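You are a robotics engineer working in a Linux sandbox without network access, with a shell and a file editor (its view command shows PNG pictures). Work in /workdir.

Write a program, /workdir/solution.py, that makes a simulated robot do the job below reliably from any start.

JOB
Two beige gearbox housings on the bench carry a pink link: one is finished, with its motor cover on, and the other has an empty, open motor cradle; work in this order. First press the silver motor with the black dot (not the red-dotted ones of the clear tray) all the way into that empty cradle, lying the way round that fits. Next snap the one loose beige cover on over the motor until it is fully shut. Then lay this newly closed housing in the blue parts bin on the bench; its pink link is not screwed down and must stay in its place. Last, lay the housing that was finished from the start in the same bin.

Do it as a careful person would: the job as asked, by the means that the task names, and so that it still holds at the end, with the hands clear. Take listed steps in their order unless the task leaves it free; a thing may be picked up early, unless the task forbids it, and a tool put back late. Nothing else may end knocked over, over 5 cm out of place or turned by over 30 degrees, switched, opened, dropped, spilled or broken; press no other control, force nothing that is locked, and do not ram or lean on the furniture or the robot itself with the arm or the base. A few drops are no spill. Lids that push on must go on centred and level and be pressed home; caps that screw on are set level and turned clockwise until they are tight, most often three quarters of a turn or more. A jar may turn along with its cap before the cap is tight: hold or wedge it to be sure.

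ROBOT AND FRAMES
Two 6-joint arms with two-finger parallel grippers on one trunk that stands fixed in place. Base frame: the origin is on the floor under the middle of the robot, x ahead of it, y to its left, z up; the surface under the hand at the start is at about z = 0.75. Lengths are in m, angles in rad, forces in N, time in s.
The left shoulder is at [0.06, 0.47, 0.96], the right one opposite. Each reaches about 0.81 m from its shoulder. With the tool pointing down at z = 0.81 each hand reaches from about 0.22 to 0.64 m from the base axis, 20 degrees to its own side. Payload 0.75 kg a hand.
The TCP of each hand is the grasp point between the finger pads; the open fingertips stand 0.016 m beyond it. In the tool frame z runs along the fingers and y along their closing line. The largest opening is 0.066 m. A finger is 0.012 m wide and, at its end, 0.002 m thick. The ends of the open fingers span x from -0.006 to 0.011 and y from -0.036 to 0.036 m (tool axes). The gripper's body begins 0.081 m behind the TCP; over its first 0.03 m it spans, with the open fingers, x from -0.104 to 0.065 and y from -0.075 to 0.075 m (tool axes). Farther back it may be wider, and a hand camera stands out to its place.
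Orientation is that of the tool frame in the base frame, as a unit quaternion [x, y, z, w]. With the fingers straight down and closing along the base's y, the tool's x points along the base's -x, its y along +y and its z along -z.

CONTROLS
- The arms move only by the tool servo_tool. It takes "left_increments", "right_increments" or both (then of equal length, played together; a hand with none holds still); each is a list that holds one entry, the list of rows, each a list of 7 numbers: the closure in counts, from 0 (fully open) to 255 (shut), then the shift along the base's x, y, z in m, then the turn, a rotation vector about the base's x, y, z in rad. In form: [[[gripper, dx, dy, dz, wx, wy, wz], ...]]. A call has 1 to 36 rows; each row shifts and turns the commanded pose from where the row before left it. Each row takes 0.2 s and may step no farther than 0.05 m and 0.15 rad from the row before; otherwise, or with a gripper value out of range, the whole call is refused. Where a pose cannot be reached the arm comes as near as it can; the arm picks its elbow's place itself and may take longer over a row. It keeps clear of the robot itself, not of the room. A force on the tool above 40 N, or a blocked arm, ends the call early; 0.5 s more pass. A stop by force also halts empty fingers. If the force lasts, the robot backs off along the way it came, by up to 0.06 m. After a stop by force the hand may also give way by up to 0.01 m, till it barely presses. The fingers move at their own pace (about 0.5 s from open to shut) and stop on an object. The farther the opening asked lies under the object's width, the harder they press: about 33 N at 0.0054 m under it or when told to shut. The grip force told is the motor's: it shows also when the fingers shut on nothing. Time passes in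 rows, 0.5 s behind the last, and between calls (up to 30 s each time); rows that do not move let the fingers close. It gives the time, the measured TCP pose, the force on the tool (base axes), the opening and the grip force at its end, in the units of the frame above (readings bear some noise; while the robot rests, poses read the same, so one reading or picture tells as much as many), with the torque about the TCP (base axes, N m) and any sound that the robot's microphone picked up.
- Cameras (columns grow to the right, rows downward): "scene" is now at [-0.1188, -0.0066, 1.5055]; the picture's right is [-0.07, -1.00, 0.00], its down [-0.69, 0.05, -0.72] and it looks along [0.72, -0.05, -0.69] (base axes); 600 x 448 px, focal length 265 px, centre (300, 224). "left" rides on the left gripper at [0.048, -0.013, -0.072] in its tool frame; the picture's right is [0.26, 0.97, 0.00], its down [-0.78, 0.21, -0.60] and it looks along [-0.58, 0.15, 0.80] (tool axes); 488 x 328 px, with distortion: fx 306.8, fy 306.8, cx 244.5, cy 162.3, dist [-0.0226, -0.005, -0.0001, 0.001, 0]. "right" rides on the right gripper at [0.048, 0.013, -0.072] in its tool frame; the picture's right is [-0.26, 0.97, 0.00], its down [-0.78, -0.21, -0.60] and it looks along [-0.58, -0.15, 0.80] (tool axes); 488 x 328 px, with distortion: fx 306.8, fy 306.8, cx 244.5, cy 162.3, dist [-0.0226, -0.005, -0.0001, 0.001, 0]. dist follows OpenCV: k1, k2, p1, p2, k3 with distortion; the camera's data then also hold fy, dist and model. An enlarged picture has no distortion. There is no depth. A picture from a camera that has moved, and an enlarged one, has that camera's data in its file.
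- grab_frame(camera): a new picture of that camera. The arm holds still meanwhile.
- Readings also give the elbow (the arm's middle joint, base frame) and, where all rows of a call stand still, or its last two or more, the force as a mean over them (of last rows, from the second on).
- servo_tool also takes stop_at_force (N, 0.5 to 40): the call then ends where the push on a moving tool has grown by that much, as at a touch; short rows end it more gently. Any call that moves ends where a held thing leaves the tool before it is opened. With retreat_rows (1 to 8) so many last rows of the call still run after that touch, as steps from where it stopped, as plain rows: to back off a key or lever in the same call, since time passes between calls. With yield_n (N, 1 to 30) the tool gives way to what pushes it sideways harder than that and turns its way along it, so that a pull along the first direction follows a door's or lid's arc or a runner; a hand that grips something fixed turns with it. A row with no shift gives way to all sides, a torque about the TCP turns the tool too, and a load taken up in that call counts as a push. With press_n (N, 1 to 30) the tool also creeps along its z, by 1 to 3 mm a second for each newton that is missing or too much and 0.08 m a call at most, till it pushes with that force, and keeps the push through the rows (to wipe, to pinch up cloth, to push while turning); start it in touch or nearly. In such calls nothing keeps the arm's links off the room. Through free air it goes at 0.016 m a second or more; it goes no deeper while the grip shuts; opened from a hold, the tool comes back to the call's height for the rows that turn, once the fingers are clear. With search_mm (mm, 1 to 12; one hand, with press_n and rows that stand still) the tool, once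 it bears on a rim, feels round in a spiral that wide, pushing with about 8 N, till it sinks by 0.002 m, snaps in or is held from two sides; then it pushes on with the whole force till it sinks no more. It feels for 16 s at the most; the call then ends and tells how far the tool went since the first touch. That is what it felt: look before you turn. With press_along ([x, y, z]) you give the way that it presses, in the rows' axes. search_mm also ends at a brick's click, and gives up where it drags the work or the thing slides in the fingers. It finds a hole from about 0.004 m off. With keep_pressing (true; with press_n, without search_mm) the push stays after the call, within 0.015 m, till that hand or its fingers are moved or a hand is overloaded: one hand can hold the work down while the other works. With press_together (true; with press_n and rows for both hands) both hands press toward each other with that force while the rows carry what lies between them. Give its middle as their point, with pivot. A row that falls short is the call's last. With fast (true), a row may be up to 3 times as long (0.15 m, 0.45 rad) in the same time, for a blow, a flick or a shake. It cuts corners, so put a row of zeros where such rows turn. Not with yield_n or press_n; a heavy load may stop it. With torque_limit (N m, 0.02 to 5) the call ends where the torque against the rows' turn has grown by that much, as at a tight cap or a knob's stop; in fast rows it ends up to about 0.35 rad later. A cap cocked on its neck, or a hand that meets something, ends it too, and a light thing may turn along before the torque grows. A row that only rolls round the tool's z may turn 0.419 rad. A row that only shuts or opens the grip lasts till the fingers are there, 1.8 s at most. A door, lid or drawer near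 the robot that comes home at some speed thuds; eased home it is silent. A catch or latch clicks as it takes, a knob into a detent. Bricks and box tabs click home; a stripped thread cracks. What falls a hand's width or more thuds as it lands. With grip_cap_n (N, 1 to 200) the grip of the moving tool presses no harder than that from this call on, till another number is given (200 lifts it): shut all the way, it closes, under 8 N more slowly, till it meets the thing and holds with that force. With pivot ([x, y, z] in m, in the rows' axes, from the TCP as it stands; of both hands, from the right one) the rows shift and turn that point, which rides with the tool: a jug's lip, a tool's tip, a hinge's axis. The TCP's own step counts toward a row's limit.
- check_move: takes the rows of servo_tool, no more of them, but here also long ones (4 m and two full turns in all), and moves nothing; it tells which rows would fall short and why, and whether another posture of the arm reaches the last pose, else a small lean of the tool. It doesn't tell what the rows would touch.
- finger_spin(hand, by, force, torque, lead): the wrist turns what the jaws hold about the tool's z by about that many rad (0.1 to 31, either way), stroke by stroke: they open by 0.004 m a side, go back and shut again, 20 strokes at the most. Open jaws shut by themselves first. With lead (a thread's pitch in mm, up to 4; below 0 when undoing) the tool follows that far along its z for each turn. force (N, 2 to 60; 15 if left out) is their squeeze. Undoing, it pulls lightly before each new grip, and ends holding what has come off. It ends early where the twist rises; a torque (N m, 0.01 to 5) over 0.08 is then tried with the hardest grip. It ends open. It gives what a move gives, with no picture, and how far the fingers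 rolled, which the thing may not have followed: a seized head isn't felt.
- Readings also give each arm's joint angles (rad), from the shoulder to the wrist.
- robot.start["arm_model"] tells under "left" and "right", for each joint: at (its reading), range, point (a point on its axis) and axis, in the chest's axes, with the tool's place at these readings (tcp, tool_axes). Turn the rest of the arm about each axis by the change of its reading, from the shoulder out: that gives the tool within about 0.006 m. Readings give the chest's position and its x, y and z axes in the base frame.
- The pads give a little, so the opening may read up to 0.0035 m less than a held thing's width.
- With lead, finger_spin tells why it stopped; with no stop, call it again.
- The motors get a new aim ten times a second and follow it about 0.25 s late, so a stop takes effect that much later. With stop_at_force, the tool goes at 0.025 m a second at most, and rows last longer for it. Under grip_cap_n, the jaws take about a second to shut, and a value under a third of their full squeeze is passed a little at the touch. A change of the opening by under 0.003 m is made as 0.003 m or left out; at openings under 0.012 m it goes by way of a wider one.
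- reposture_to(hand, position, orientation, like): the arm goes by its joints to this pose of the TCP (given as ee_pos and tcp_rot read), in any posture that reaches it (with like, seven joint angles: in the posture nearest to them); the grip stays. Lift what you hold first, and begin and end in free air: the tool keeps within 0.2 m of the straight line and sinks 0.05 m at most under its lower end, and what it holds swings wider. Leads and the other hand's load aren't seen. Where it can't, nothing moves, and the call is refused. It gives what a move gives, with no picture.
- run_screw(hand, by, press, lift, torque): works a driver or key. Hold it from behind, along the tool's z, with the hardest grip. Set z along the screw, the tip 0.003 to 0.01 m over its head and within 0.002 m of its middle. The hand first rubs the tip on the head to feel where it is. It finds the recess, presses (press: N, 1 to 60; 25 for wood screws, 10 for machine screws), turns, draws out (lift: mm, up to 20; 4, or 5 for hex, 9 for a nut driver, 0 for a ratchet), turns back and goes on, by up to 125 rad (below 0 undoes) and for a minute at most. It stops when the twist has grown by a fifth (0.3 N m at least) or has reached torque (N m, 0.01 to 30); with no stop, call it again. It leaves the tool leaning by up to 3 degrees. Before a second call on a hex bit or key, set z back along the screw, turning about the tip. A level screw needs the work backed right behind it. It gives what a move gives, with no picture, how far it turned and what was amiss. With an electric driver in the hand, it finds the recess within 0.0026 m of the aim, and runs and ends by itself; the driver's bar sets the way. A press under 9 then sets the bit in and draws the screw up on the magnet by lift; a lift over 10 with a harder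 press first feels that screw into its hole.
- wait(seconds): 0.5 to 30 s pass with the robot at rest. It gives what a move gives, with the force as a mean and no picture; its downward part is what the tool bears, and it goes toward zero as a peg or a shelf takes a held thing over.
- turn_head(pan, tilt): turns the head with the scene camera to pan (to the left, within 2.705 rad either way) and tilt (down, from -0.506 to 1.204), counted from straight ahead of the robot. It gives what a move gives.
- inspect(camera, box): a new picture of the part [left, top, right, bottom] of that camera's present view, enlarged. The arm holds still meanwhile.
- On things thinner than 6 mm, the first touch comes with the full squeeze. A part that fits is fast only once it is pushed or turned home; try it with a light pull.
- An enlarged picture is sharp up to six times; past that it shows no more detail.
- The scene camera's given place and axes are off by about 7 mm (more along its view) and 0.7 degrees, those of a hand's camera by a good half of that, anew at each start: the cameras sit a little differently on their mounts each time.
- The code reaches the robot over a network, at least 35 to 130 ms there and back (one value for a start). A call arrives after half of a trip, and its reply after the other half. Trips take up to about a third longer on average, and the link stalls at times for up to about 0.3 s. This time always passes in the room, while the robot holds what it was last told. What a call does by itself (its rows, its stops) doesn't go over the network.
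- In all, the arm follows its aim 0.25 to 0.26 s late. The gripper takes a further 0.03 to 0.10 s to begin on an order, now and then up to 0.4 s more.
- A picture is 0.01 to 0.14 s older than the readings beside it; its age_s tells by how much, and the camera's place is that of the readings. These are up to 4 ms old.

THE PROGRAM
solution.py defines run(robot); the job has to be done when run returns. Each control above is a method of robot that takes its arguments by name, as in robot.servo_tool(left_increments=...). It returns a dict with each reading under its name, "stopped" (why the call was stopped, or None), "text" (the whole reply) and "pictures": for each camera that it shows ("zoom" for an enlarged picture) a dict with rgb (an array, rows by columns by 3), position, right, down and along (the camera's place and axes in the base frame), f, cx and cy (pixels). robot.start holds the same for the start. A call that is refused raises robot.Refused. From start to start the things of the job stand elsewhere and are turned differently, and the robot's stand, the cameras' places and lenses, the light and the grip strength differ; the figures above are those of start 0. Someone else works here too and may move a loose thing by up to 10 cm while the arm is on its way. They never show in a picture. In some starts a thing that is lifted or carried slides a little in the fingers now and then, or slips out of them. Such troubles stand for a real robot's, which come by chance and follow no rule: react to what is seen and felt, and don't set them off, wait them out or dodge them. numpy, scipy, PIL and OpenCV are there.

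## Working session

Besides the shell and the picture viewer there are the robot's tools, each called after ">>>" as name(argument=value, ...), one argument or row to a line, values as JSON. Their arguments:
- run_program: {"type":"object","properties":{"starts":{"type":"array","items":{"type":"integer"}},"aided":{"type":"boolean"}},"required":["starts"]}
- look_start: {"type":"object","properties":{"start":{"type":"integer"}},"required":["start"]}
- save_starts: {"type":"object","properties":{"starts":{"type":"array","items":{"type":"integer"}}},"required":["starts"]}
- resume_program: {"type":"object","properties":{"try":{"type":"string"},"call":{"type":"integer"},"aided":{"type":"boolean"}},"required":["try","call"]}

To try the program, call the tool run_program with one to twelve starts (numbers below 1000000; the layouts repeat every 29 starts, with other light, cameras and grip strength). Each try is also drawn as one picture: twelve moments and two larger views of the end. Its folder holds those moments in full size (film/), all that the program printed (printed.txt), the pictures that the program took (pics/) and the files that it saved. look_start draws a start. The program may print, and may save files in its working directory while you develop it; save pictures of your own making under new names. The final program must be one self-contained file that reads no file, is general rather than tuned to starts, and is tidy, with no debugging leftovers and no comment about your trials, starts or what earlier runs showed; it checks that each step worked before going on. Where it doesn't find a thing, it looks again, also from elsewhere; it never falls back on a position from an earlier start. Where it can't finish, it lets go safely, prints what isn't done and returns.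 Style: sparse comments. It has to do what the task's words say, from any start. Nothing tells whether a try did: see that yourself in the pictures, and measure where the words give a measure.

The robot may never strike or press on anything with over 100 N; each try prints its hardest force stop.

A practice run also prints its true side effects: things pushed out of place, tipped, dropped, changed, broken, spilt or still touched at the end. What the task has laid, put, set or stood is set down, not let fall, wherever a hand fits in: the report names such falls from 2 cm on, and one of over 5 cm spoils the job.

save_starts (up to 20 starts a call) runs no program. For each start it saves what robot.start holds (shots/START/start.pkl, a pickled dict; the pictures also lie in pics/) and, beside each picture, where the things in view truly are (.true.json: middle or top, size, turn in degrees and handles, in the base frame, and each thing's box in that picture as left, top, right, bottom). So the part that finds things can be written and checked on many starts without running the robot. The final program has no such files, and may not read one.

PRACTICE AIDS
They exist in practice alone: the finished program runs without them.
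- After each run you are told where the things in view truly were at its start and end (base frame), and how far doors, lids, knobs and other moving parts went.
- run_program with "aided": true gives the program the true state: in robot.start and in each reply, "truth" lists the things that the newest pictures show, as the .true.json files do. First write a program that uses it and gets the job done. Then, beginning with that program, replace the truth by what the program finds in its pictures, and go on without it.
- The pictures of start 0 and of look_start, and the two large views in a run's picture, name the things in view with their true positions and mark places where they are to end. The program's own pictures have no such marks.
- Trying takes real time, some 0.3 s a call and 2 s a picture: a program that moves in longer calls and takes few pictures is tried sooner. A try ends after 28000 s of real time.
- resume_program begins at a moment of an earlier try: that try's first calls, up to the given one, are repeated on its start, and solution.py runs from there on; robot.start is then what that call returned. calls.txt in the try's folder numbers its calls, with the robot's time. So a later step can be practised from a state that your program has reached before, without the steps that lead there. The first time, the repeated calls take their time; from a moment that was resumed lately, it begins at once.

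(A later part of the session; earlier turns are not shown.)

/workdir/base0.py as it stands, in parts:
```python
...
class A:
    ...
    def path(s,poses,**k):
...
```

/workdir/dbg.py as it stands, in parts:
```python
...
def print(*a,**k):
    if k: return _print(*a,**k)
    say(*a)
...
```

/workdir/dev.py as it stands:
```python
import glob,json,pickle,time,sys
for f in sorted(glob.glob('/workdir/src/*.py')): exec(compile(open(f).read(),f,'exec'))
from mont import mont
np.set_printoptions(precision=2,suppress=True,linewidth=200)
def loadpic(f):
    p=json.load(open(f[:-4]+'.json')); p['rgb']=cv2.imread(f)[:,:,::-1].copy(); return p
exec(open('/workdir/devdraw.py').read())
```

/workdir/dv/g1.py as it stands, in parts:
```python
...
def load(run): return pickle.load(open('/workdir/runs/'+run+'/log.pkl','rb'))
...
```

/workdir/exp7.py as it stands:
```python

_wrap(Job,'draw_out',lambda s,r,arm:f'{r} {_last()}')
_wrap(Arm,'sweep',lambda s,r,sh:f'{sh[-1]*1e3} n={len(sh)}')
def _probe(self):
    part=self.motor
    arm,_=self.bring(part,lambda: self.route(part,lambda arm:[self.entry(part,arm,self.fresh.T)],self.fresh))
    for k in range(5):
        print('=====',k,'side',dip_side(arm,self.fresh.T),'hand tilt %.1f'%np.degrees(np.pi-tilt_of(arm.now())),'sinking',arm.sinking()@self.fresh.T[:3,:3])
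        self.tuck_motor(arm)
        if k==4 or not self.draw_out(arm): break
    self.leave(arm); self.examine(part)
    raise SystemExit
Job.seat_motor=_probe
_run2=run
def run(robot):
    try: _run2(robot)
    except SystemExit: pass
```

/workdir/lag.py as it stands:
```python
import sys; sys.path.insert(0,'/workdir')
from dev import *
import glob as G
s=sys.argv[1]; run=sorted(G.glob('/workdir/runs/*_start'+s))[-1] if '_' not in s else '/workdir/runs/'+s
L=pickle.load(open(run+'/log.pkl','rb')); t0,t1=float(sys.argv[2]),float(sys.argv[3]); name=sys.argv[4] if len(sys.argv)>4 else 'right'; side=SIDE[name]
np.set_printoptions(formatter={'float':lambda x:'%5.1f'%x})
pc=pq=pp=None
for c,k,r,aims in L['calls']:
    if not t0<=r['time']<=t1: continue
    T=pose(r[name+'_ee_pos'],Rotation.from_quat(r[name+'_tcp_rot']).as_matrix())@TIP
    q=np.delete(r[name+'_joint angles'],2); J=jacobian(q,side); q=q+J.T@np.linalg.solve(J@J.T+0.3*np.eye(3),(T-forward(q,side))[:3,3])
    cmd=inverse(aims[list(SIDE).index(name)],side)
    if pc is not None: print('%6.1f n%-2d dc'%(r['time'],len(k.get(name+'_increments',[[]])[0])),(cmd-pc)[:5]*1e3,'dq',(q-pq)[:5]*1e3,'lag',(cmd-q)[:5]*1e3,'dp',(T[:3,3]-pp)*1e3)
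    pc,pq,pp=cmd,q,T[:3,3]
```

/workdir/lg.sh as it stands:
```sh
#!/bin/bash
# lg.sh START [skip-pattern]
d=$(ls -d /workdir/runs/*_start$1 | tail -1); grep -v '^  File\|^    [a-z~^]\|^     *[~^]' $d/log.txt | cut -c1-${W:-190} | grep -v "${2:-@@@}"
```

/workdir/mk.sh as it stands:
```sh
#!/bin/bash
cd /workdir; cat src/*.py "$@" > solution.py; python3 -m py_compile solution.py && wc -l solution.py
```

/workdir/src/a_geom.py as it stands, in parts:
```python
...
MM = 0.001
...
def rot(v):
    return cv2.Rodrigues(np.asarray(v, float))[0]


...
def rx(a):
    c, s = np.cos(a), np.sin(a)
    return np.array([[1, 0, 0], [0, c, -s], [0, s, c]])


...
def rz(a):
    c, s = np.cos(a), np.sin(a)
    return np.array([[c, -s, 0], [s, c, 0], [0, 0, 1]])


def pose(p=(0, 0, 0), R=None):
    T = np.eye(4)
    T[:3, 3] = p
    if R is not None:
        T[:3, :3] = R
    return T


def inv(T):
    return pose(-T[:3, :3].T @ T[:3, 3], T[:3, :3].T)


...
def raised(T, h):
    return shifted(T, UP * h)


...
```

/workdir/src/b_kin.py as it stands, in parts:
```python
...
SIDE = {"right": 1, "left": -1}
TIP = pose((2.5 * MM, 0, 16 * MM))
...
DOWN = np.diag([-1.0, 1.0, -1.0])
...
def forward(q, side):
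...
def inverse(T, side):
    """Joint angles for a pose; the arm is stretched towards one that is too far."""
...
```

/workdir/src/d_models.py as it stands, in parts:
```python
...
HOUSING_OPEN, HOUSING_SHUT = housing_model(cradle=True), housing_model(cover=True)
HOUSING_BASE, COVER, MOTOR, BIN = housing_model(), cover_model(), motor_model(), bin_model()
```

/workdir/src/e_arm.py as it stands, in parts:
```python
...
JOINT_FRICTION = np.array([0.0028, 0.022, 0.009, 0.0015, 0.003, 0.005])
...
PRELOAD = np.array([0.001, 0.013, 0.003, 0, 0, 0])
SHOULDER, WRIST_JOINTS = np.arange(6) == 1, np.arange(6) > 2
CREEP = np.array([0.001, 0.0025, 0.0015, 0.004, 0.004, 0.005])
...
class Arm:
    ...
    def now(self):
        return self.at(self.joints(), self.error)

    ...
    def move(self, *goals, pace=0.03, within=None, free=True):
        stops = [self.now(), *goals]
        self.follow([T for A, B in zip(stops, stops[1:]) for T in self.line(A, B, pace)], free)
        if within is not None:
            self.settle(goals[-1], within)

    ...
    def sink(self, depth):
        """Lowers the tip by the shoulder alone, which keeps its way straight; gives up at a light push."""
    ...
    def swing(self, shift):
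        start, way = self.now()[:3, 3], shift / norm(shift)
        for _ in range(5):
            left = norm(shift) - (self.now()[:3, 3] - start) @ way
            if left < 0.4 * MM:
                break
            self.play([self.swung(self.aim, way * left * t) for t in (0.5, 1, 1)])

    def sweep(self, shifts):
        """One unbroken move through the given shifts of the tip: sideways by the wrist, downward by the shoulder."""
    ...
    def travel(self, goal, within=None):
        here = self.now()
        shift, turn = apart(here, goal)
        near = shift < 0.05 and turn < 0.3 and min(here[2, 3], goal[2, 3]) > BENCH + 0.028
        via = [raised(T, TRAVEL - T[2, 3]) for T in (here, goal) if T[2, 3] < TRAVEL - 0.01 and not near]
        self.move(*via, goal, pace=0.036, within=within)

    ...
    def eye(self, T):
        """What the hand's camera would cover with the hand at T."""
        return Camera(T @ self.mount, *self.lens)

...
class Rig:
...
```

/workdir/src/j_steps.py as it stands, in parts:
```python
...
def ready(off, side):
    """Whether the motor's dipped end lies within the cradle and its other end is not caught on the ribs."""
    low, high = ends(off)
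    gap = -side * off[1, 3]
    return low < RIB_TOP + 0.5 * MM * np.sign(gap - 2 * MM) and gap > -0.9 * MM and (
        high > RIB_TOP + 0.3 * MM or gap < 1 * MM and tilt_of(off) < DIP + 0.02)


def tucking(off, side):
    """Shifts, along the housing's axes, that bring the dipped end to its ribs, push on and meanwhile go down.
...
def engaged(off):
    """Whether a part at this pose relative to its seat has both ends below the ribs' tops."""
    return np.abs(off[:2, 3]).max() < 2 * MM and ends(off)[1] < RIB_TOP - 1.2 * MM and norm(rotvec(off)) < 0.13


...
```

```bash
cd /workdir && sed -i 's/SHOULDER, WRIST_JOINTS = np.arange(6) == 1, np.arange(6) > 2/SHOULDER, WRIST_JOINTS = np.eye(6)[1], np.arange(6) > 2/' src/e_arm.py && cat > dv/mockarm.py <<'E'
import sys; sys.path.insert(0,'/workdir')
from dev import *
class Mock:
    class Refused(Exception): pass
    def __init__(s):
        s.start=pickle.load(open('/workdir/shots/0/start.pkl','rb')); s.r=dict(s.start); s.cmd={}; s.q={}
        for n in SIDE:
            s.cmd[n]=pose(s.r[n+'_ee_pos'],DOWN@np.eye(3)); s.cmd[n]=pose((pose(s.r[n+'_ee_pos'],Rotation.from_quat(s.r[n+'_tcp_rot']).as_matrix())@TIP)[:3,3],DOWN)@inv(TIP); s.q[n]=inverse(s.cmd[n]@TIP,SIDE[n])
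    def servo_tool(s,**k):
        for n in SIDE:
            for row in k.get(n+'_increments',[[]])[0]:
                s.cmd[n]=pose(s.cmd[n][:3,3]+row[1:4],rot(row[4:])@s.cmd[n][:3,:3]); c=inverse(s.cmd[n]@TIP,SIDE[n]); f=JOINT_FRICTION*0.7
                s.q[n]=np.clip(s.q[n],c-f,c+f); s.r['time']+=0.2
            T=forward(s.q[n],SIDE[n])@inv(TIP); s.r[n+'_ee_pos']=T[:3,3]; s.r[n+'_tcp_rot']=Rotation.from_matrix(T[:3,:3]).as_quat(); s.r[n+'_joint angles']=np.insert(s.q[n],2,0); s.r[n+'_mean force']=np.zeros(3)
        s.r['stopped']=None; return dict(s.r)
if __name__=='__main__':
    rig=Rig(Mock()); a=[x for x in rig.arms if x.name=='right'][0]
    G=pose((0.33,-0.15,0.77),rz(1)@DOWN); a.travel(raised(G,0.02)); a.move(G,within=0.7*MM); print((a.now()-G)[:3,3]*1e3)
    for side in (1,-1):
        p=a.now(); a.sink(5*MM); print('sink',(a.now()-p)[:3,3]*1e3)
        p=a.now(); a.swing(np.array([1e-3,0,0])); print('swing',(a.now()-p)[:3,3]*1e3)
        off=pose(np.array([0.2,-3*side,9.8])*MM,rx(-0.13*side)); print(ready(off,side),engaged(off)); sh=tucking(off,side); print(sh[[2,5,-6,-1]]*1e3,len(sh))
        p=a.now(); a.sweep(sh); print('sweep',(a.now()-p)[:3,3]*1e3); a.move(G,within=0.7*MM)
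E
python3 dv/mockarm.py && ./mk.sh dbg.py exp7.py
```

```text
[-0.16  0.1  -0.03]
sink [-1.44 -1.72 -4.87]
swing [ 1.  -0.4 -0. ]
True False
[[ 0.    3.   -0.3 ]
 [-0.58  6.33 -0.4 ]
 [-1.68 10.79 -0.97]
 [-2.88 15.64 -3.8 ]] 15
sweep [-2.69 15.44 -3.87]
sink [-1.37 -1.62 -4.59]
swing [ 0.67 -0.04 -0.01]
True False
[[  0.    -3.    -0.3 ]
 [  0.74  -5.86  -0.4 ]
 [  2.59 -10.51  -0.97]
 [  4.44 -15.16  -3.8 ]] 16
sweep [  4.97 -14.46  -3.9 ]
1838 solution.py
```

>>> run_program(
  starts=[37,14,3,5],
)

```text
start 37: the program ran to its end; ended at 390 s after 279 calls; force stops 0; side effects: suspect motor is still touched; picture: runs/032_start37/film.png
truly, at the start (base frame, m): black-dotted motor middle [0.29, -0.114, 0.757], turned 8.0 degrees; motor cradle of the housing with a loose link top [0.31, -0.258, 0.752], turned 130.0 degrees; housing with a loose link middle [0.328, -0.223, 0.761], turned 130.0 degrees; pin bin top [0.57, -0.06, 0.754], turned 90.0 degrees; closed motor housing middle [0.283, 0.198, 0.761], turned -27.0 degrees; motor cover middle [0.42, 0.05, 0.756], turned 90.0 degrees; crank link middle [0.302, 0.206, 0.767], turned -27.0 degrees; motor cover middle [0.299, 0.236, 0.767], turned -27.0 degrees; toy motor middle [0.285, 0.237, 0.759], turned -27.0 degrees; crank link middle [0.306, -0.223, 0.767], turned 130.0 degrees; bare housing middle [0.561, 0.196, 0.761], turned 81.0 degrees; pin bin middle [0.57, -0.06, 0.787], turned 90.0 degrees; reject dish middle [0.54, -0.215, 0.762], turned 90.0 degrees; screw tray middle [0.615, 0.325, 0.758], turned 93.0 degrees; marker pen middle [0.61, -0.22, 0.759], turned 102.0 degrees
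truly, at the end (base frame, m): black-dotted motor middle [0.284, -0.29, 0.776], turned 130.0 degrees; motor cradle of the housing with a loose link top [0.282, -0.29, 0.752], turned 128.0 degrees; housing with a loose link middle [0.301, -0.256, 0.761], turned 128.0 degrees; pin bin top [0.57, -0.06, 0.754], turned 90.0 degrees; closed motor housing middle [0.283, 0.198, 0.761], turned -27.0 degrees; crank link middle [0.28, -0.255, 0.767], turned 128.0 degrees; reject dish middle [0.54, -0.215, 0.762], turned 90.0 degrees; motor cover middle [0.299, 0.236, 0.767], turned -27.0 degrees; toy motor middle [0.285, 0.237, 0.759], turned -27.0 degrees; bare housing middle [0.559, 0.447, 0.761], turned 94.0 degrees; crank link middle [0.302, 0.206, 0.767], turned -27.0 degrees; bare housing middle [0.564, 0.515, 0.761], turned 87.0 degrees; marker pen middle [0.61, -0.22, 0.759], turned 102.0 degrees; parts scale middle [0.595, -0.42, 0.759], turned 90.0 degrees; motor cover middle [0.42, 0.05, 0.756], turned 90.0 degrees; pin bin middle [0.57, -0.06, 0.787], turned 90.0 degrees

start 14: the program ran to its end; ended at 433 s after 313 calls; force stops 0; side effects: suspect motor is still touched; picture: runs/032_start14/film.png
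truly, at the start (base frame, m): black-dotted motor middle [0.406, -0.051, 0.757], turned -70.0 degrees; motor cradle of the housing with a loose link top [0.262, -0.051, 0.752], turned 18.0 degrees; housing with a loose link middle [0.288, -0.08, 0.761], turned 18.0 degrees; pin bin top [0.573, 0.022, 0.754], turned 179.0 degrees; closed motor housing middle [0.344, 0.238, 0.761], turned -97.0 degrees; motor cover middle [0.385, 0.236, 0.767], turned -97.0 degrees; crank link middle [0.358, 0.223, 0.767], turned -97.0 degrees; washer-head screw middle [0.359, 0.233, 0.766], turned -97.0 degrees; toy motor middle [0.381, 0.249, 0.759], turned -97.0 degrees; motor cover middle [0.42, 0.1, 0.756], turned 90.0 degrees; bare housing middle [0.561, 0.246, 0.761], turned 81.0 degrees; reject dish middle [0.54, -0.165, 0.762], turned 90.0 degrees; pin bin middle [0.573, 0.022, 0.787], turned 179.0 degrees; marker pen middle [0.61, -0.17, 0.759], turned 102.0 degrees; screw tray middle [0.615, 0.375, 0.758], turned 93.0 degrees; bare housing middle [0.559, 0.497, 0.761], turned 94.0 degrees
truly, at the end (base frame, m): black-dotted motor middle [0.29, -0.108, 0.767], turned 19.0 degrees; motor cradle of the housing with a loose link top [0.289, -0.108, 0.752], turned 20.0 degrees; housing with a loose link middle [0.315, -0.136, 0.761], turned 20.0 degrees; pin bin top [0.573, 0.022, 0.754], turned 179.0 degrees; closed motor housing middle [0.344, 0.238, 0.761], turned -97.0 degrees; crank link middle [0.323, -0.116, 0.767], turned 20.0 degrees; motor cover middle [0.42, 0.1, 0.756], turned 90.0 degrees; reject dish middle [0.54, -0.165, 0.762], turned 90.0 degrees; washer-head screw middle [0.359, 0.233, 0.766], turned -97.0 degrees; toy motor middle [0.381, 0.249, 0.759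], turned -97.0 degrees; motor cover middle [0.385, 0.236, 0.767], turned -97.0 degrees; crank link middle [0.358, 0.223, 0.767], turned -97.0 degrees; pin bin middle [0.573, 0.022, 0.787], turned 179.0 degrees; marker pen middle [0.61, -0.17, 0.759], turned 102.0 degrees; bare housing middle [0.559, 0.497, 0.761], turned 94.0 degrees; bare housing middle [0.564, 0.565, 0.761], turned 87.0 degrees

start 3: the program ran to its end; ended at 359 s after 241 calls; force stops 0; side effects: suspect motor is still touched; picture: runs/032_start3/film.png
truly, at the start (base frame, m): black-dotted motor middle [0.428, -0.084, 0.757], turned -148.0 degrees; motor cradle of the housing with a loose link top [0.339, -0.127, 0.752], turned -11.0 degrees; housing with a loose link middle [0.348, -0.165, 0.761], turned -11.0 degrees; pin bin top [0.57, -0.06, 0.754], turned 90.0 degrees; closed motor housing middle [0.292, 0.073, 0.761], turned 27.0 degrees; motor cover middle [0.27, 0.109, 0.767], turned 27.0 degrees; washer-head screw middle [0.288, 0.089, 0.766], turned 27.0 degrees; crank link middle [0.296, 0.094, 0.767], turned 27.0 degrees; toy motor middle [0.261, 0.098, 0.759], turned 27.0 degrees; crank link middle [0.364, -0.152, 0.767], turned -11.0 degrees; motor cover middle [0.42, 0.05, 0.756], turned 90.0 degrees; reject dish middle [0.54, -0.215, 0.762], turned 90.0 degrees; pin bin middle [0.57, -0.06, 0.787], turned 90.0 degrees; bare housing middle [0.561, 0.196, 0.761], turned 81.0 degrees; marker pen middle [0.61, -0.22, 0.759], turned 102.0 degrees
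truly, at the end (base frame, m): black-dotted motor middle [0.34, -0.136, 0.787], turned -8.0 degrees; motor cradle of the housing with a loose link top [0.339, -0.141, 0.752], turned -10.0 degrees; housing with a loose link middle [0.348, -0.179, 0.761], turned -10.0 degrees; pin bin top [0.57, -0.06, 0.754], turned 90.0 degrees; closed motor housing middle [0.292, 0.073, 0.761], turned 27.0 degrees; crank link middle [0.365, -0.165, 0.767], turned -10.0 degrees; motor cover middle [0.42, 0.05, 0.756], turned 90.0 degrees; washer-head screw middle [0.288, 0.089, 0.766], turned 27.0 degrees; crank link middle [0.296, 0.094, 0.767], turned 27.0 degrees; pin bin middle [0.57, -0.06, 0.787], turned 90.0 degrees; toy motor middle [0.261, 0.098, 0.759], turned 27.0 degrees; motor cover middle [0.27, 0.109, 0.767], turned 27.0 degrees; marker pen middle [0.61, -0.22, 0.759], turned 102.0 degrees; bare housing middle [0.559, 0.448, 0.761], turned 94.0 degrees; bare housing middle [0.564, 0.515, 0.761], turned 87.0 degrees; toy motor middle [0.725, -0.168, 0.772], turned 92.0 degrees
truly, parts that move: parts scale tare button slides from 0 (shut) to 2 (open) mm: -0 at the start, -0 to -0 on the way, -0 at the end

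start 5: the program ran to its end; ended at 389 s after 269 calls; force stops 0; side effects: suspect motor is still touched; picture: runs/032_start5/film.png
truly, at the start (base frame, m): black-dotted motor middle [0.321, 0.016, 0.757], turned 16.0 degrees; motor cradle of the housing with a loose link top [0.299, -0.184, 0.752], turned -132.0 degrees; housing with a loose link middle [0.262, -0.172, 0.761], turned -132.0 degrees; pin bin top [0.555, 0.052, 0.754], turned -169.0 degrees; closed motor housing middle [0.278, 0.245, 0.761], turned -62.0 degrees; motor cover middle [0.42, 0.1, 0.756], turned 90.0 degrees; motor cover middle [0.314, 0.267, 0.767], turned -62.0 degrees; pin bin middle [0.555, 0.052, 0.787], turned -169.0 degrees; bare housing middle [0.561, 0.246, 0.761], turned 81.0 degrees; crank link middle [0.265, -0.193, 0.767], turned -132.0 degrees; screw tray middle [0.615, 0.375, 0.758], turned 93.0 degrees; reject dish middle [0.54, -0.165, 0.762], turned 90.0 degrees; marker pen middle [0.61, -0.17, 0.759], turned 102.0 degrees; bare housing middle [0.559, 0.497, 0.761], turned 94.0 degrees
truly, at the end (base frame, m): black-dotted motor middle [0.329, -0.202, 0.77], turned -131.0 degrees; motor cradle of the housing with a loose link top [0.33, -0.204, 0.752], turned -132.0 degrees; housing with a loose link middle [0.293, -0.191, 0.761], turned -132.0 degrees; pin bin top [0.555, 0.052, 0.754], turned -169.0 degrees; closed motor housing middle [0.278, 0.245, 0.761], turned -62.0 degrees; crank link middle [0.296, -0.212, 0.767], turned -132.0 degrees; reject dish middle [0.54, -0.165, 0.762], turned 90.0 degrees; motor cover middle [0.314, 0.267, 0.767], turned -62.0 degrees; marker pen middle [0.61, -0.17, 0.759], turned 102.0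 degrees; motor cover middle [0.42, 0.1, 0.756], turned 90.0 degrees; parts scale middle [0.595, -0.37, 0.759], turned 90.0 degrees; bare housing middle [0.559, 0.497, 0.761], turned 94.0 degrees; bare housing middle [0.564, 0.565, 0.761], turned 87.0 degrees; pin bin middle [0.555, 0.052, 0.787], turned -169.0 degrees; screw tray middle [0.615, 0.375, 0.758], turned 93.0 degrees; bare housing middle [0.561, 0.246, 0.761], turned 81.0 degrees
truly, parts that move: parts scale tare button slides from 0 (shut) to 2 (open) mm: -0 at the start, -0 to -0 on the way, -0 at the end
```

```bash
cd /workdir; cat > tk.sh <<'E'
#!/bin/bash
for s in "$@"; do echo "== $s"; W=600 ./lg.sh $s 'identify\|true_up\|feel \|sight \|bear_on\|detour\|DONE\|line_up\|route' | sed 's/ v[0-9]* MOTOR.*HOUSING_OPEN/ H/; s/ t0.0//; s/ 7[45][0-9]\.[0-9] |/ |/; s/  */ /g' | grep -v 'gauge \[[^]]* \(1[2-9]\|[2-9][0-9]\)\.[0-9]* *\] \[' | cut -c1-130; done
E
chmod +x tk.sh; ./tk.sh 37 14 3 5
```

```text
== 37
 85.9 take motor width 0.0187 hold (0.9 -0.7 6.5 | -90.9 t7.1) 
 93.5 ===== 0 side 1.0 hand tilt 1.2 sinking [ 0.01 0.43 -1. ]
 104.5 gauge [ 0.3 -4. 9.5] [-6.6 -0.1 0.4] H(326.1 -224.2 | 129.5) H 0.78/204 
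 109.7 sweep [-11.02 -12.83 -3.48] n=16 
 109.7 gauge [-1.8 1.7 9.8] [-2.3 0.2 0.6] H(321.8 -231.2 | 129.3) H 0.78/174 
 113.5 draw_out True v26 HOUSING_OPEN 0.79/197 
 114.9 the right hand does not get to its place
 135.2 lay right (288.2 -111.3 | 8.0) 
 173.1 take motor width 0.0187 hold (-0.5 0.8 6.2 | -90.4 t7.1) 
 180.7 ===== 0 side 1.0 hand tilt 0.3 sinking [ 0.02 0.45 -1. ]
 196.9 gauge [-0.7 -1.9 9.5] [-5.3 0.1 0.3] H(320.6 -231.9 | 129.2) H 0.78/198 
 199.5 gauge [ 0.9 -2. 9.4] [-5.6 -0.3 -0.2] H(320.8 -232.3 | 129.6) H 0.76/196 
 203.3 gauge [-1.1 -2.2 9.7] [-5.2 0.1 -0.2] H(320.6 -231.6 | 129.4) H 0.79/203 
 207.2 gauge [ 1.1 -2.5 9.5] [-5.7 -0.1 -0.6] H(320.3 -231.6 | 129.6) H 0.75/199 
 211.6 sweep [-8.07 -9.48 -3.46] n=12 
 211.6 gauge [1.6 0.6 7.3] [-2.5 0.6 -1.8] H(315.2 -238.3 | 130.9) H 0.81/167 
 211.6 gauge [1.6 0.5 7.4] [-2.5 0.5 -1.8] H(315.2 -238.3 | 130.8) H 0.81/165 
 214.4 gauge [1.5 0.6 7.3] [-2.4 1. -2.1] H(316.5 -239.6 | 131.1) H 0.83/165 
 215.8 gauge [1.4 0.5 7.2] [-2.5 1.4 -2.1] H(317.4 -240.7 | 131.3) H 0.82/165 
 217.2 gauge [1.3 0.6 7.4] [-2.2 1.9 -2.1] H(318.3 -241.8 | 131.3) H 0.81/165 
 219.0 draw_out True v47 HOUSING_OPEN 0.74/212 
 219.0 ===== 1 side 1.0 hand tilt 2.5 sinking [ 0.04 0.6 -1. ]
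 220.4 the right hand does not get to its place
 236.4 lay right (288.3 -111.3 | 8.0) 
 263.9 take motor width 0.0187 hold (-0.3 0.7 7.0 | -89.7 t6.9) 
 271.9 ===== 0 side 1.0 hand tilt 1.3 sinking [ 0.05 0.46 -1. ]
 287.1 gauge [-0.9 -2.2 9.8] [-5.9 0.2 0.6] H(318.7 -241.5 | 131.6) H 0.77/198 
 288.6 gauge [-0. -3. 9.8] [-6.1 -0.2 0.3] H(318.8 -241.2 | 131.6) H 0.75/202 
 293.4 sweep [ -8.81 -11.16 -3.78] n=14 
 293.4 gauge [-1.5 0.5 8. ] [-2.8 0.3 1.1] H(313.5 -249.1 | 131.0) H 0.84/173 
 297.3 sweep [-4.43 -6.08 -1.96] n=8 
 297.3 gauge [-1.6 0.6 7.6] [-0.7 0.8 1.4] H(310.8 -253.7 | 130.7) H 0.79/169 
 297.3 gauge [-1.6 0.4 7.3] [-1. 0.7 1.5] H(310.8 -253.7 | 130.7) H 0.80/169 
 301.3 gauge [-1.5 0.6 7.6] [-0.5 0.1 1.5] H(309.5 -252.9 | 130.8) H 0.78/170 
 302.6 gauge [-1.5 0.3 7.3] [-1. -0.1 1.6] H(308.8 -251.9 | 130.8) H 0.81/169 
 304.1 gauge [-1.4 0.5 7.5] [-0.7 -0.3 1.6] H(307.9 -250.8 | 130.8) H 0.81/169 
 308.1 draw_out True v67 HOUSING_OPEN 0.79/196 
 308.1 ===== 1 side 1.0 hand tilt 4.2 sinking [ 0.05 0.63 -1. ]
 309.7 the right hand does not get to its place
 327.3 lay right (289.3 -110.8 | 7.5) 
 354.5 take motor width 0.0187 hold (-0.0 -0.2 6.7 | -86.7 t7.1) 
 362.4 ===== 0 side 1.0 hand tilt 1.2 sinking [ 0.05 0.48 -1. ]
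 375.4 gauge [ 0.2 -4.9 9.7] [-6.6 -0.3 -0.1] H(307.6 -250.4 | 131.2) H 0.75/205 
 380.9 sweep [-11.27 -13.69 -3.72] n=16 
 380.9 gauge [-1.7 0.4 7.7] [-2.1 0.3 1. ] H(302.1 -260.0 | 129.9) H 0.79/176 
 380.9 gauge [-1.7 0.5 7.8] [-1.9 0.2 1. ] H(302.1 -260.0 | 129.9) H 0.78/178 
 383.8 gauge [-1.6 0.5 7.8] [-1.8 -0.1 1.1] H(301.2 -259.1 | 129.9) H 0.77/178 
 385.2 gauge [-1.5 0.4 7.7] [-2. -0.6 1.1] H(300.0 -257.6 | 129.6) H 0.79/178 
 386.6 gauge [-1.3 0.5 7.7] [-1.8 -0.7 1.8] H(298.9 -256.6 | 128.7) H 0.81/174 
 388.5 draw_out True v85 HOUSING_OPEN 0.76/222 
 388.5 ===== 1 side 1.0 hand tilt 3.4 sinking [ 0.02 0.65 -1. ]
 390.0 the right hand does not get to its place
 390.0 not done: _probe
== 14
 22.8 the housing with the loose link is not where it was
 114.6 take motor width 0.0189 hold (-0.4 0.6 6.3 | 100.2 t0.3) 
 119.3 ===== 0 side -1.0 hand tilt 6.8 sinking [-0.22 -0.22 -1. ]
 138.1 gauge [-0.4 3.5 10.1] [ 7.1 0.7 -0. ] H(298.6 -65.5 | 18.8) H 0.93/105 
 143.3 sweep [ 9.26 -13.42 -4.06] n=16 
 143.3 gauge TROUBLE the housing with the loose link is not where it was H 0.45/101
 143.3 the housing with the loose link is not where it was
 159.3 lay right (422.7 -35.6 | -69.3) 
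 190.1 take motor width 0.0189 hold (0.0 0.9 5.9 | 147.0 t0.4) 
 194.7 ===== 0 side -1.0 hand tilt 6.8 sinking [-0.23 -0.21 -1. ]
 209.2 gauge [-1.2 3.3 10. ] [7.5 2.1 0.3] H(305.8 -76.5 | 19.6) H 0.94/93 
 210.7 gauge [-0.2 2. 10.5] [6.6 2.1 0.4] H(305.8 -76.4 | 19.6) H 0.91/97 
 215.8 sweep [ 8.93 -11.86 -4.51] n=15 
 215.8 gauge [1.7 2.7 8.1] [ 5.8 0.1 -0.5] H(312.5 -84.7 | 19.6) H 0.97/97 
 217.6 draw_out True v46 HOUSING_OPEN 0.93/120 
 227.9 gauge [-0.3 1. 10.2] [ 6.1 0.5 -0. ] H(312.6 -84.4 | 19.6) H 0.93/98 
 229.8 draw_out True v49 HOUSING_OPEN 0.95/128 
 241.4 gauge [0.8 3.9 9.9] [7.4 0.5 0.2] H(312.1 -84.7 | 19.6) H 0.97/101 
 245.3 gauge [-1.5 4.1 10.4] [7.6 1.2 0.4] H(312.2 -84.4 | 19.4) H 0.93/98 
 249.2 gauge [ 0.4 4.4 10.7] [7.5 0.9 0.4] H(312.3 -84.5 | 19.5) H 0.93/104 
 254.7 sweep [ 9.7 -14.12 -4.67] n=17 
 254.7 gauge [ 2. -0.2 7.5] [ 2.9 -1. 1.4] H(319.7 -94.1 | 18.3) H 0.96/89 
 254.7 gauge [ 2. -0.1 7.4] [ 3.1 -0.9 1.4] H(319.7 -94.1 | 18.4) H 0.95/91 
 256.4 gauge [ 2. -0.2 7.5] [ 2.6 -0.4 0.9] H(318.5 -95.6 | 18.9) H 0.92/89 
 259.1 gauge [ 1.9 -0.1 7.4] [2.9 0.3 0.6] H(316.5 -96.1 | 19.1) H 0.91/91 
 261.8 gauge [ 1.8 -0.2 7.5] [2.5 0.7 0.6] H(314.4 -96.8 | 19.0) H 0.97/89 
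 263.8 draw_out True v60 HOUSING_OPEN 0.93/114 
 263.8 ===== 1 side -1.0 hand tilt 3.2 sinking [-0.3 -0.29 -1. ]
 266.6 the right hand does not get to its place
 292.6 lay right (422.5 -34.6 | -70.3) 
 319.2 take motor width 0.0189 hold (0.1 0.4 6.6 | -67.7 t0.2) 
 325.9 ===== 0 side -1.0 hand tilt 6.5 sinking [-0.25 -0.21 -1. ]
 338.3 gauge [0.1 4.1 9.3] [7.4 0.7 0.3] H(314.5 -96.5 | 19.0) H 0.89/108 
 343.7 sweep [ 9.49 -13.9 -3.32] n=17 
 343.7 gauge TROUBLE the housing with the loose link is not where it was H 0.53/96
 343.7 the housing with the loose link is not where it was
 367.0 lay right (422.8 -33.5 | -71.3) 
 395.0 take motor width 0.0189 hold (0.1 -0.4 7.1 | 100.7 t0.1) 
 401.9 ===== 0 side -1.0 hand tilt 6.6 sinking [-0.25 -0.21 -1. ]
 419.7 gauge [1. 2.9 8.7] [ 6.7 0.9 -0.5] H(321.0 -109.0 | 19.8) H 0.94/96 
 422.4 gauge [-1.4 3.3 8.8] [ 7. 1.4 -0.4] H(321.4 -109.0 | 19.6) H 0.91/92 
 425.1 gauge [1.4 2.9 8.8] [ 6.9 0.6 -0.3] H(321.7 -109.1 | 19.7) H 0.82/98 
 427.8 gauge [0.6 2.8 8.7] [ 6.9 0.9 -0.4] H(321.4 -109.4 | 19.8) H 0.89/97 
 433.1 sweep [ 9.24 -12.6 -2.74] n=16 
 433.1 gauge TROUBLE the housing with the loose link is not where it was H 0.49/92
 433.1 the housing with the loose link is not where it was
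 433.1 not done: _probe
== 3
 108.4 take motor width 0.0187 hold (0.0 0.1 6.7 | -11.7 t18.1) cpu 2.3
 119.9 lay right (370.0 -50.0 | -150.0) 
 141.4 take motor width 0.0187 hold (-0.6 -0.1 6.8 | 88.1 t7.0) 
 147.6 ===== 0 side -1.0 hand tilt 1.5 sinking [-0.15 -0.28 -1. ]
 156.2 the right hand does not get to its place
 176.4 lay right (370.2 -51.8 | -149.8) 
 202.7 take motor width 0.0187 hold (0.9 0.6 5.6 | 91.8 t6.9) 
 210.8 ===== 0 side -1.0 hand tilt 1.3 sinking [-0.15 -0.28 -1. ]
 222.5 gauge [0.2 5.1 9.9] [ 7.3 -1.2 -0.5] H(345.4 -168.2 | -10.6) H 0.88/110 
 227.9 sweep [ 1.18 -17.79 -3.94] n=18 
 227.9 gauge TROUBLE the housing with the loose link is not where it was H 0.44/110
 227.9 the housing with the loose link is not where it was
 246.4 lay right (370.4 -51.3 | -150.8) 
 273.3 take motor width 0.0187 hold (-1.5 0.3 6.8 | 86.2 t7.0) 
 279.5 ===== 0 side -1.0 hand tilt 1.3 sinking [-0.16 -0.28 -1. ]
 288.1 the right hand does not get to its place
 314.3 lay right (370.4 -53.1 | -152.1) 
 341.6 take motor width 0.0187 hold (-0.8 -0.3 6.0 | 88.6 t7.0) 
 347.8 ===== 0 side -1.0 hand tilt 1.1 sinking [-0.16 -0.28 -1. ]
 358.7 the right hand does not get to its place
 358.7 not done: _probe
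== 5
 88.0 take motor width 0.0188 hold (0.4 0.6 6.2 | -91.8 t7.1) 
 98.6 ===== 0 side 1.0 hand tilt 0.3 sinking [ 0.39 0.02 -1. ]
 110.1 gauge [-1. -5.1 8.8] [-7.5 -0.6 0.1] H(267.8 -177.9 | -132.1) H 0.84/173 
 112.5 gauge [ 0.2 -5.1 8.9] [-7.5 -0.8 0.1] H(267.7 -177.9 | -132.2) H 0.86/170 
 117.7 sweep [15.1 -9.79 -2.94] n=17 
 117.7 gauge TROUBLE the housing with the loose link is not where it was H 0.45/149
 117.7 the housing with the loose link is not where it was
 140.8 lay right (326.0 9.7 | 15.9) 
 172.4 take motor width 0.0187 hold (0.5 0.1 6.5 | -94.0 t7.1) 
 183.3 ===== 0 side 1.0 hand tilt 1.3 sinking [ 0.39 0.01 -1. ]
 201.0 gauge [ 0.5 -4.6 9.2] [-8.3 -0.9 -0.3] H(279.1 -185.3 | -132.4) H 0.89/173 
 206.0 sweep [14.67 -9.48 -3.17] n=16 
 206.0 gauge TROUBLE the housing with the loose link is not where it was H 0.37/64
 206.0 the housing with the loose link is not where it was
 231.9 lay right (325.1 11.2 | 15.9) 
 262.8 take motor width 0.0188 hold (-0.4 0.2 7.3 | -90.8 t7.2) 
 271.5 ===== 0 side 1.0 hand tilt 0.7 sinking [ 0.38 -0. -1. ]
 287.9 gauge [-0.9 -4.8 9.8] [-7.2 1.1 0.2] H(288.1 -189.5 | -133.0) H 0.82/178 
 290.3 gauge [-0.3 -5. 9.9] [-7.3 1.3 0.1] H(288.3 -189.6 | -132.9) H 0.87/172 
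 295.4 sweep [14.84 -9.87 -3.87] n=16 
 295.4 gauge TROUBLE the housing with the loose link is not where it was H 0.47/154
 295.4 the housing with the loose link is not where it was
 321.2 lay right (322.2 14.1 | 16.7) 
 369.0 take motor width 0.0187 hold (0.8 -0.1 6.6 | -89.8 t7.2) 
 379.6 ===== 0 side 1.0 hand tilt 0.3 sinking [ 0.38 -0.02 -1. ]
 389.1 the right hand does not get to its place
 389.1 not done: _probe
```

```bash
cd /workdir && python3 lag.py 032_start37 103 115; echo; python3 lag.py 032_start37 196 212; echo; python3 lag.py 032_start14 240 256; echo;  python3 lag.py 032_start3 147 157
```

```text
 104.5 n2  dc [  0.0 -13.0  -0.0  -0.0   0.0] dq [ -0.0  -0.0  -0.1  -0.0   2.0] lag [  6.9   5.6  -7.4 -12.6 -14.2] dp [ -0.2  -0.2   0.0]
 108.7 n17 dc [  0.0  25.9   0.0 -28.1  64.9] dq [ -1.4   1.5   0.5 -29.8  54.1] lag [  8.3  30.1  -7.9 -10.9  -3.5] dp [ -7.8 -10.4  -0.5]
 109.7 n2  dc [  0.0 -13.0   0.0  -0.0   0.0] dq [ -0.1   0.0  -0.1  -0.1   3.0] lag [  8.4  17.1  -7.8 -10.8  -6.4] dp [ -0.3  -0.5   0.0]
 111.5 n5  dc [ -0.5 -40.0  -2.8   1.0  13.7] dq [ -0.4 -31.0  -4.9   1.8  18.0] lag [  8.3   8.1  -5.7 -11.6 -10.8] dp [  3.2   2.4  10.9]
 112.5 n2  dc [ -0.0  -0.0  13.3   0.0   0.0] dq [  0.3  -0.1  11.7   0.1  -0.1] lag [  8.0   8.3  -4.1 -11.7 -10.6] dp [ -4.2  -2.8  -2.0]
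 113.5 n2  dc [  0.0   0.0  -3.0   0.0  -0.0] dq [ -0.1   0.0  -0.0  -0.0   3.0] lag [  8.1   8.2  -7.1 -11.7 -13.6] dp [ -0.4  -0.4   0.0]
 114.9 n2  dc [ -1.0  13.0  -3.0   0.0  -0.0] dq [ -0.0   0.0   0.1  -0.0   0.1] lag [  7.1  21.2 -10.2 -11.7 -13.7] dp [ -0.1  -0.1   0.0]

 198.3 n3  dc [  0.0   0.0   0.0   5.7   0.3] dq [  0.1   0.1   0.1   0.0   0.0] lag [  9.1   8.9 -11.8  -7.3 -10.1] dp [ -0.1   0.0  -0.1]
 199.5 n3  dc [  0.0   0.0   0.0   5.6   0.3] dq [  2.0  -0.0  -0.2   3.0  -0.1] lag [  7.2   8.9 -11.7  -4.7  -9.7] dp [ -0.4   0.9  -0.0]
 200.9 n3  dc [  0.0   0.0   0.0  -7.5  -0.4] dq [  1.8   0.0  -0.1  -5.1  -0.1] lag [  5.4   8.9 -11.6  -7.1 -10.1] dp [  0.2  -0.2  -0.1]
 202.2 n3  dc [  0.0   0.0   0.0  -7.0  -0.4] dq [  0.0   0.3  -1.4  -0.0   0.3] lag [  5.4   8.6 -10.2 -14.1 -10.7] dp [  0.1   0.1   0.1]
 203.3 n3  dc [ -0.0   0.0   0.0  -6.9  -0.3] dq [ -3.9  -0.0  -0.0   0.0  -0.0] lag [  9.3   8.6 -10.2 -21.1 -11.1] dp [  0.8  -0.9   0.0]
 204.7 n3  dc [  0.0   0.0   0.0   9.1   0.4] dq [ -0.1  -0.1  -0.2  -0.0   0.9] lag [  9.4   8.7 -10.0 -11.9 -11.5] dp [  0.1   0.0   0.1]
 205.9 n3  dc [ -0.0   0.0   0.0   9.3   0.5] dq [  0.1  -0.0  -0.1   0.0  -0.0] lag [  9.3   8.7  -9.9  -2.7 -11.0] dp [  0.0   0.2  -0.0]
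 207.2 n3  dc [  0.0  -0.0   0.0   8.9   0.5] dq [  1.7   0.0   0.1  13.9   0.0] lag [  7.5   8.7 -10.0  -7.7 -10.5] dp [ -1.3   1.6   0.1]
 210.6 n13 dc [  0.0  25.5   0.0 -24.6  44.5] dq [ -1.7   8.9  -0.2 -18.8  41.9] lag [  9.2  25.3  -9.7 -13.4  -7.9] dp [ -7.2  -8.0  -2.5]
 211.6 n2  dc [  0.0 -13.0   0.0   0.0   0.0] dq [  3.6  -0.0   0.0  -5.2   0.0] lag [  5.6  12.3  -9.8  -8.2  -7.9] dp [ -0.1  -0.1   0.0]

 241.4 n2  dc [  0.0 -13.0   0.0  -0.0  -0.0] dq [ -0.0   0.1  -0.0  -0.0   3.0] lag [  4.3  -1.5  -5.9 -13.3 -20.2] dp [ -0.2  -0.6  -0.1]
 242.9 n3  dc [  0.0   0.0   0.0   3.5   2.5] dq [ -0.0   0.2  -1.8  -0.0   2.1] lag [  4.4  -1.8  -4.1  -9.9 -19.8] dp [  0.1   0.1   0.2]
 244.1 n3  dc [  0.0   0.0   0.0   4.2   3.0] dq [  0.0  -0.1  -0.1   0.0  -0.0] lag [  4.3  -1.7  -4.0  -5.6 -16.8] dp [  0.0   0.1   0.1]
 245.3 n3  dc [  0.0  -0.0   0.0   4.3   3.1] dq [ -0.4   0.2  -1.5  10.9   9.3] lag [  4.7  -1.9  -2.5 -12.2 -22.9] dp [ -2.0  -1.0   0.2]
 246.8 n3  dc [ -0.0   0.0  -0.0  -6.6  -4.7] dq [ -0.0  -0.2  -0.3  -2.0  -4.1] lag [  4.7  -1.7  -2.2 -16.8 -23.5] dp [  0.8   1.0   0.2]
 248.0 n3  dc [  0.0   0.0   0.0  -2.3  -1.6] dq [ -0.1  -0.0  -0.1  -0.0  -0.1] lag [  4.8  -1.7  -2.1 -19.1 -25.0] dp [  0.1   0.1   0.0]
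 249.2 n3  dc [  0.0   0.0   0.0  -1.9  -1.4] dq [ -1.7   0.4  -1.5   0.1   0.2] lag [  6.5  -2.1  -0.6 -21.1 -26.6] dp [  0.6  -0.1   0.0]
 253.7 n18 dc [  0.0  24.4   0.0 -86.9  33.7] dq [  0.2   8.3  -0.1 -90.9  22.8] lag [  6.3  14.1  -0.5 -17.1 -15.8] dp [ 11.4 -11.6  -2.5]
 254.7 n2  dc [  0.0 -13.0   0.0   0.0   0.0] dq [ -0.0   0.1   0.1  -0.0   0.0] lag [  6.3   1.0  -0.6 -17.1 -15.8] dp [  0.0  -0.1  -0.1]

 149.9 n8  dc [ -1.1  77.4  29.0 -14.6 -142.3] dq [ -2.0  75.2  27.6 -11.0 -143.7] lag [  6.1  -6.5  -2.9 -17.5 -14.6] dp [  7.3   3.8 -40.1]
 150.9 n2  dc [  4.7  18.1   0.0   0.0   0.0] dq [  1.6  -0.4   1.3  -0.1  -1.4] lag [  9.2  12.0  -4.2 -17.3 -13.3] dp [ -0.2   0.5  -0.1]
 152.1 n2  dc [  1.0   2.5   0.0  -0.0   0.0] dq [  1.5   2.3   0.6  -0.2   5.3] lag [  8.7  12.2  -4.8 -17.1 -18.6] dp [ -1.6  -1.5  -1.3]
 153.0 n2  dc [  1.0   2.5  -6.4   0.0   0.0] dq [  0.5   4.8  -5.4   0.2  -0.2] lag [  9.2   9.9  -5.7 -17.3 -18.4] dp [  0.5   1.6  -0.8]
 154.0 n2  dc [ -1.0 -13.0   3.0  -0.0   0.0] dq [  1.6  -0.0  -0.1  -0.2  -0.1] lag [  6.6  -3.1  -2.6 -17.2 -18.3] dp [ -0.2   0.4   0.0]
 155.1 n2  dc [ -1.0  13.0  -3.0  -0.0   0.0] dq [  0.1   0.1   0.2   0.0  -3.9] lag [  5.5   9.8  -5.8 -17.2 -14.4] dp [  0.4   0.6  -0.1]
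 156.2 n2  dc [ -1.0  13.0  -3.0  -0.0   0.0] dq [ -0.0  11.3  -1.4  -0.0   0.3] lag [  4.6  11.5  -7.3 -17.2 -14.7] dp [ -1.2  -1.5  -4.8]
```

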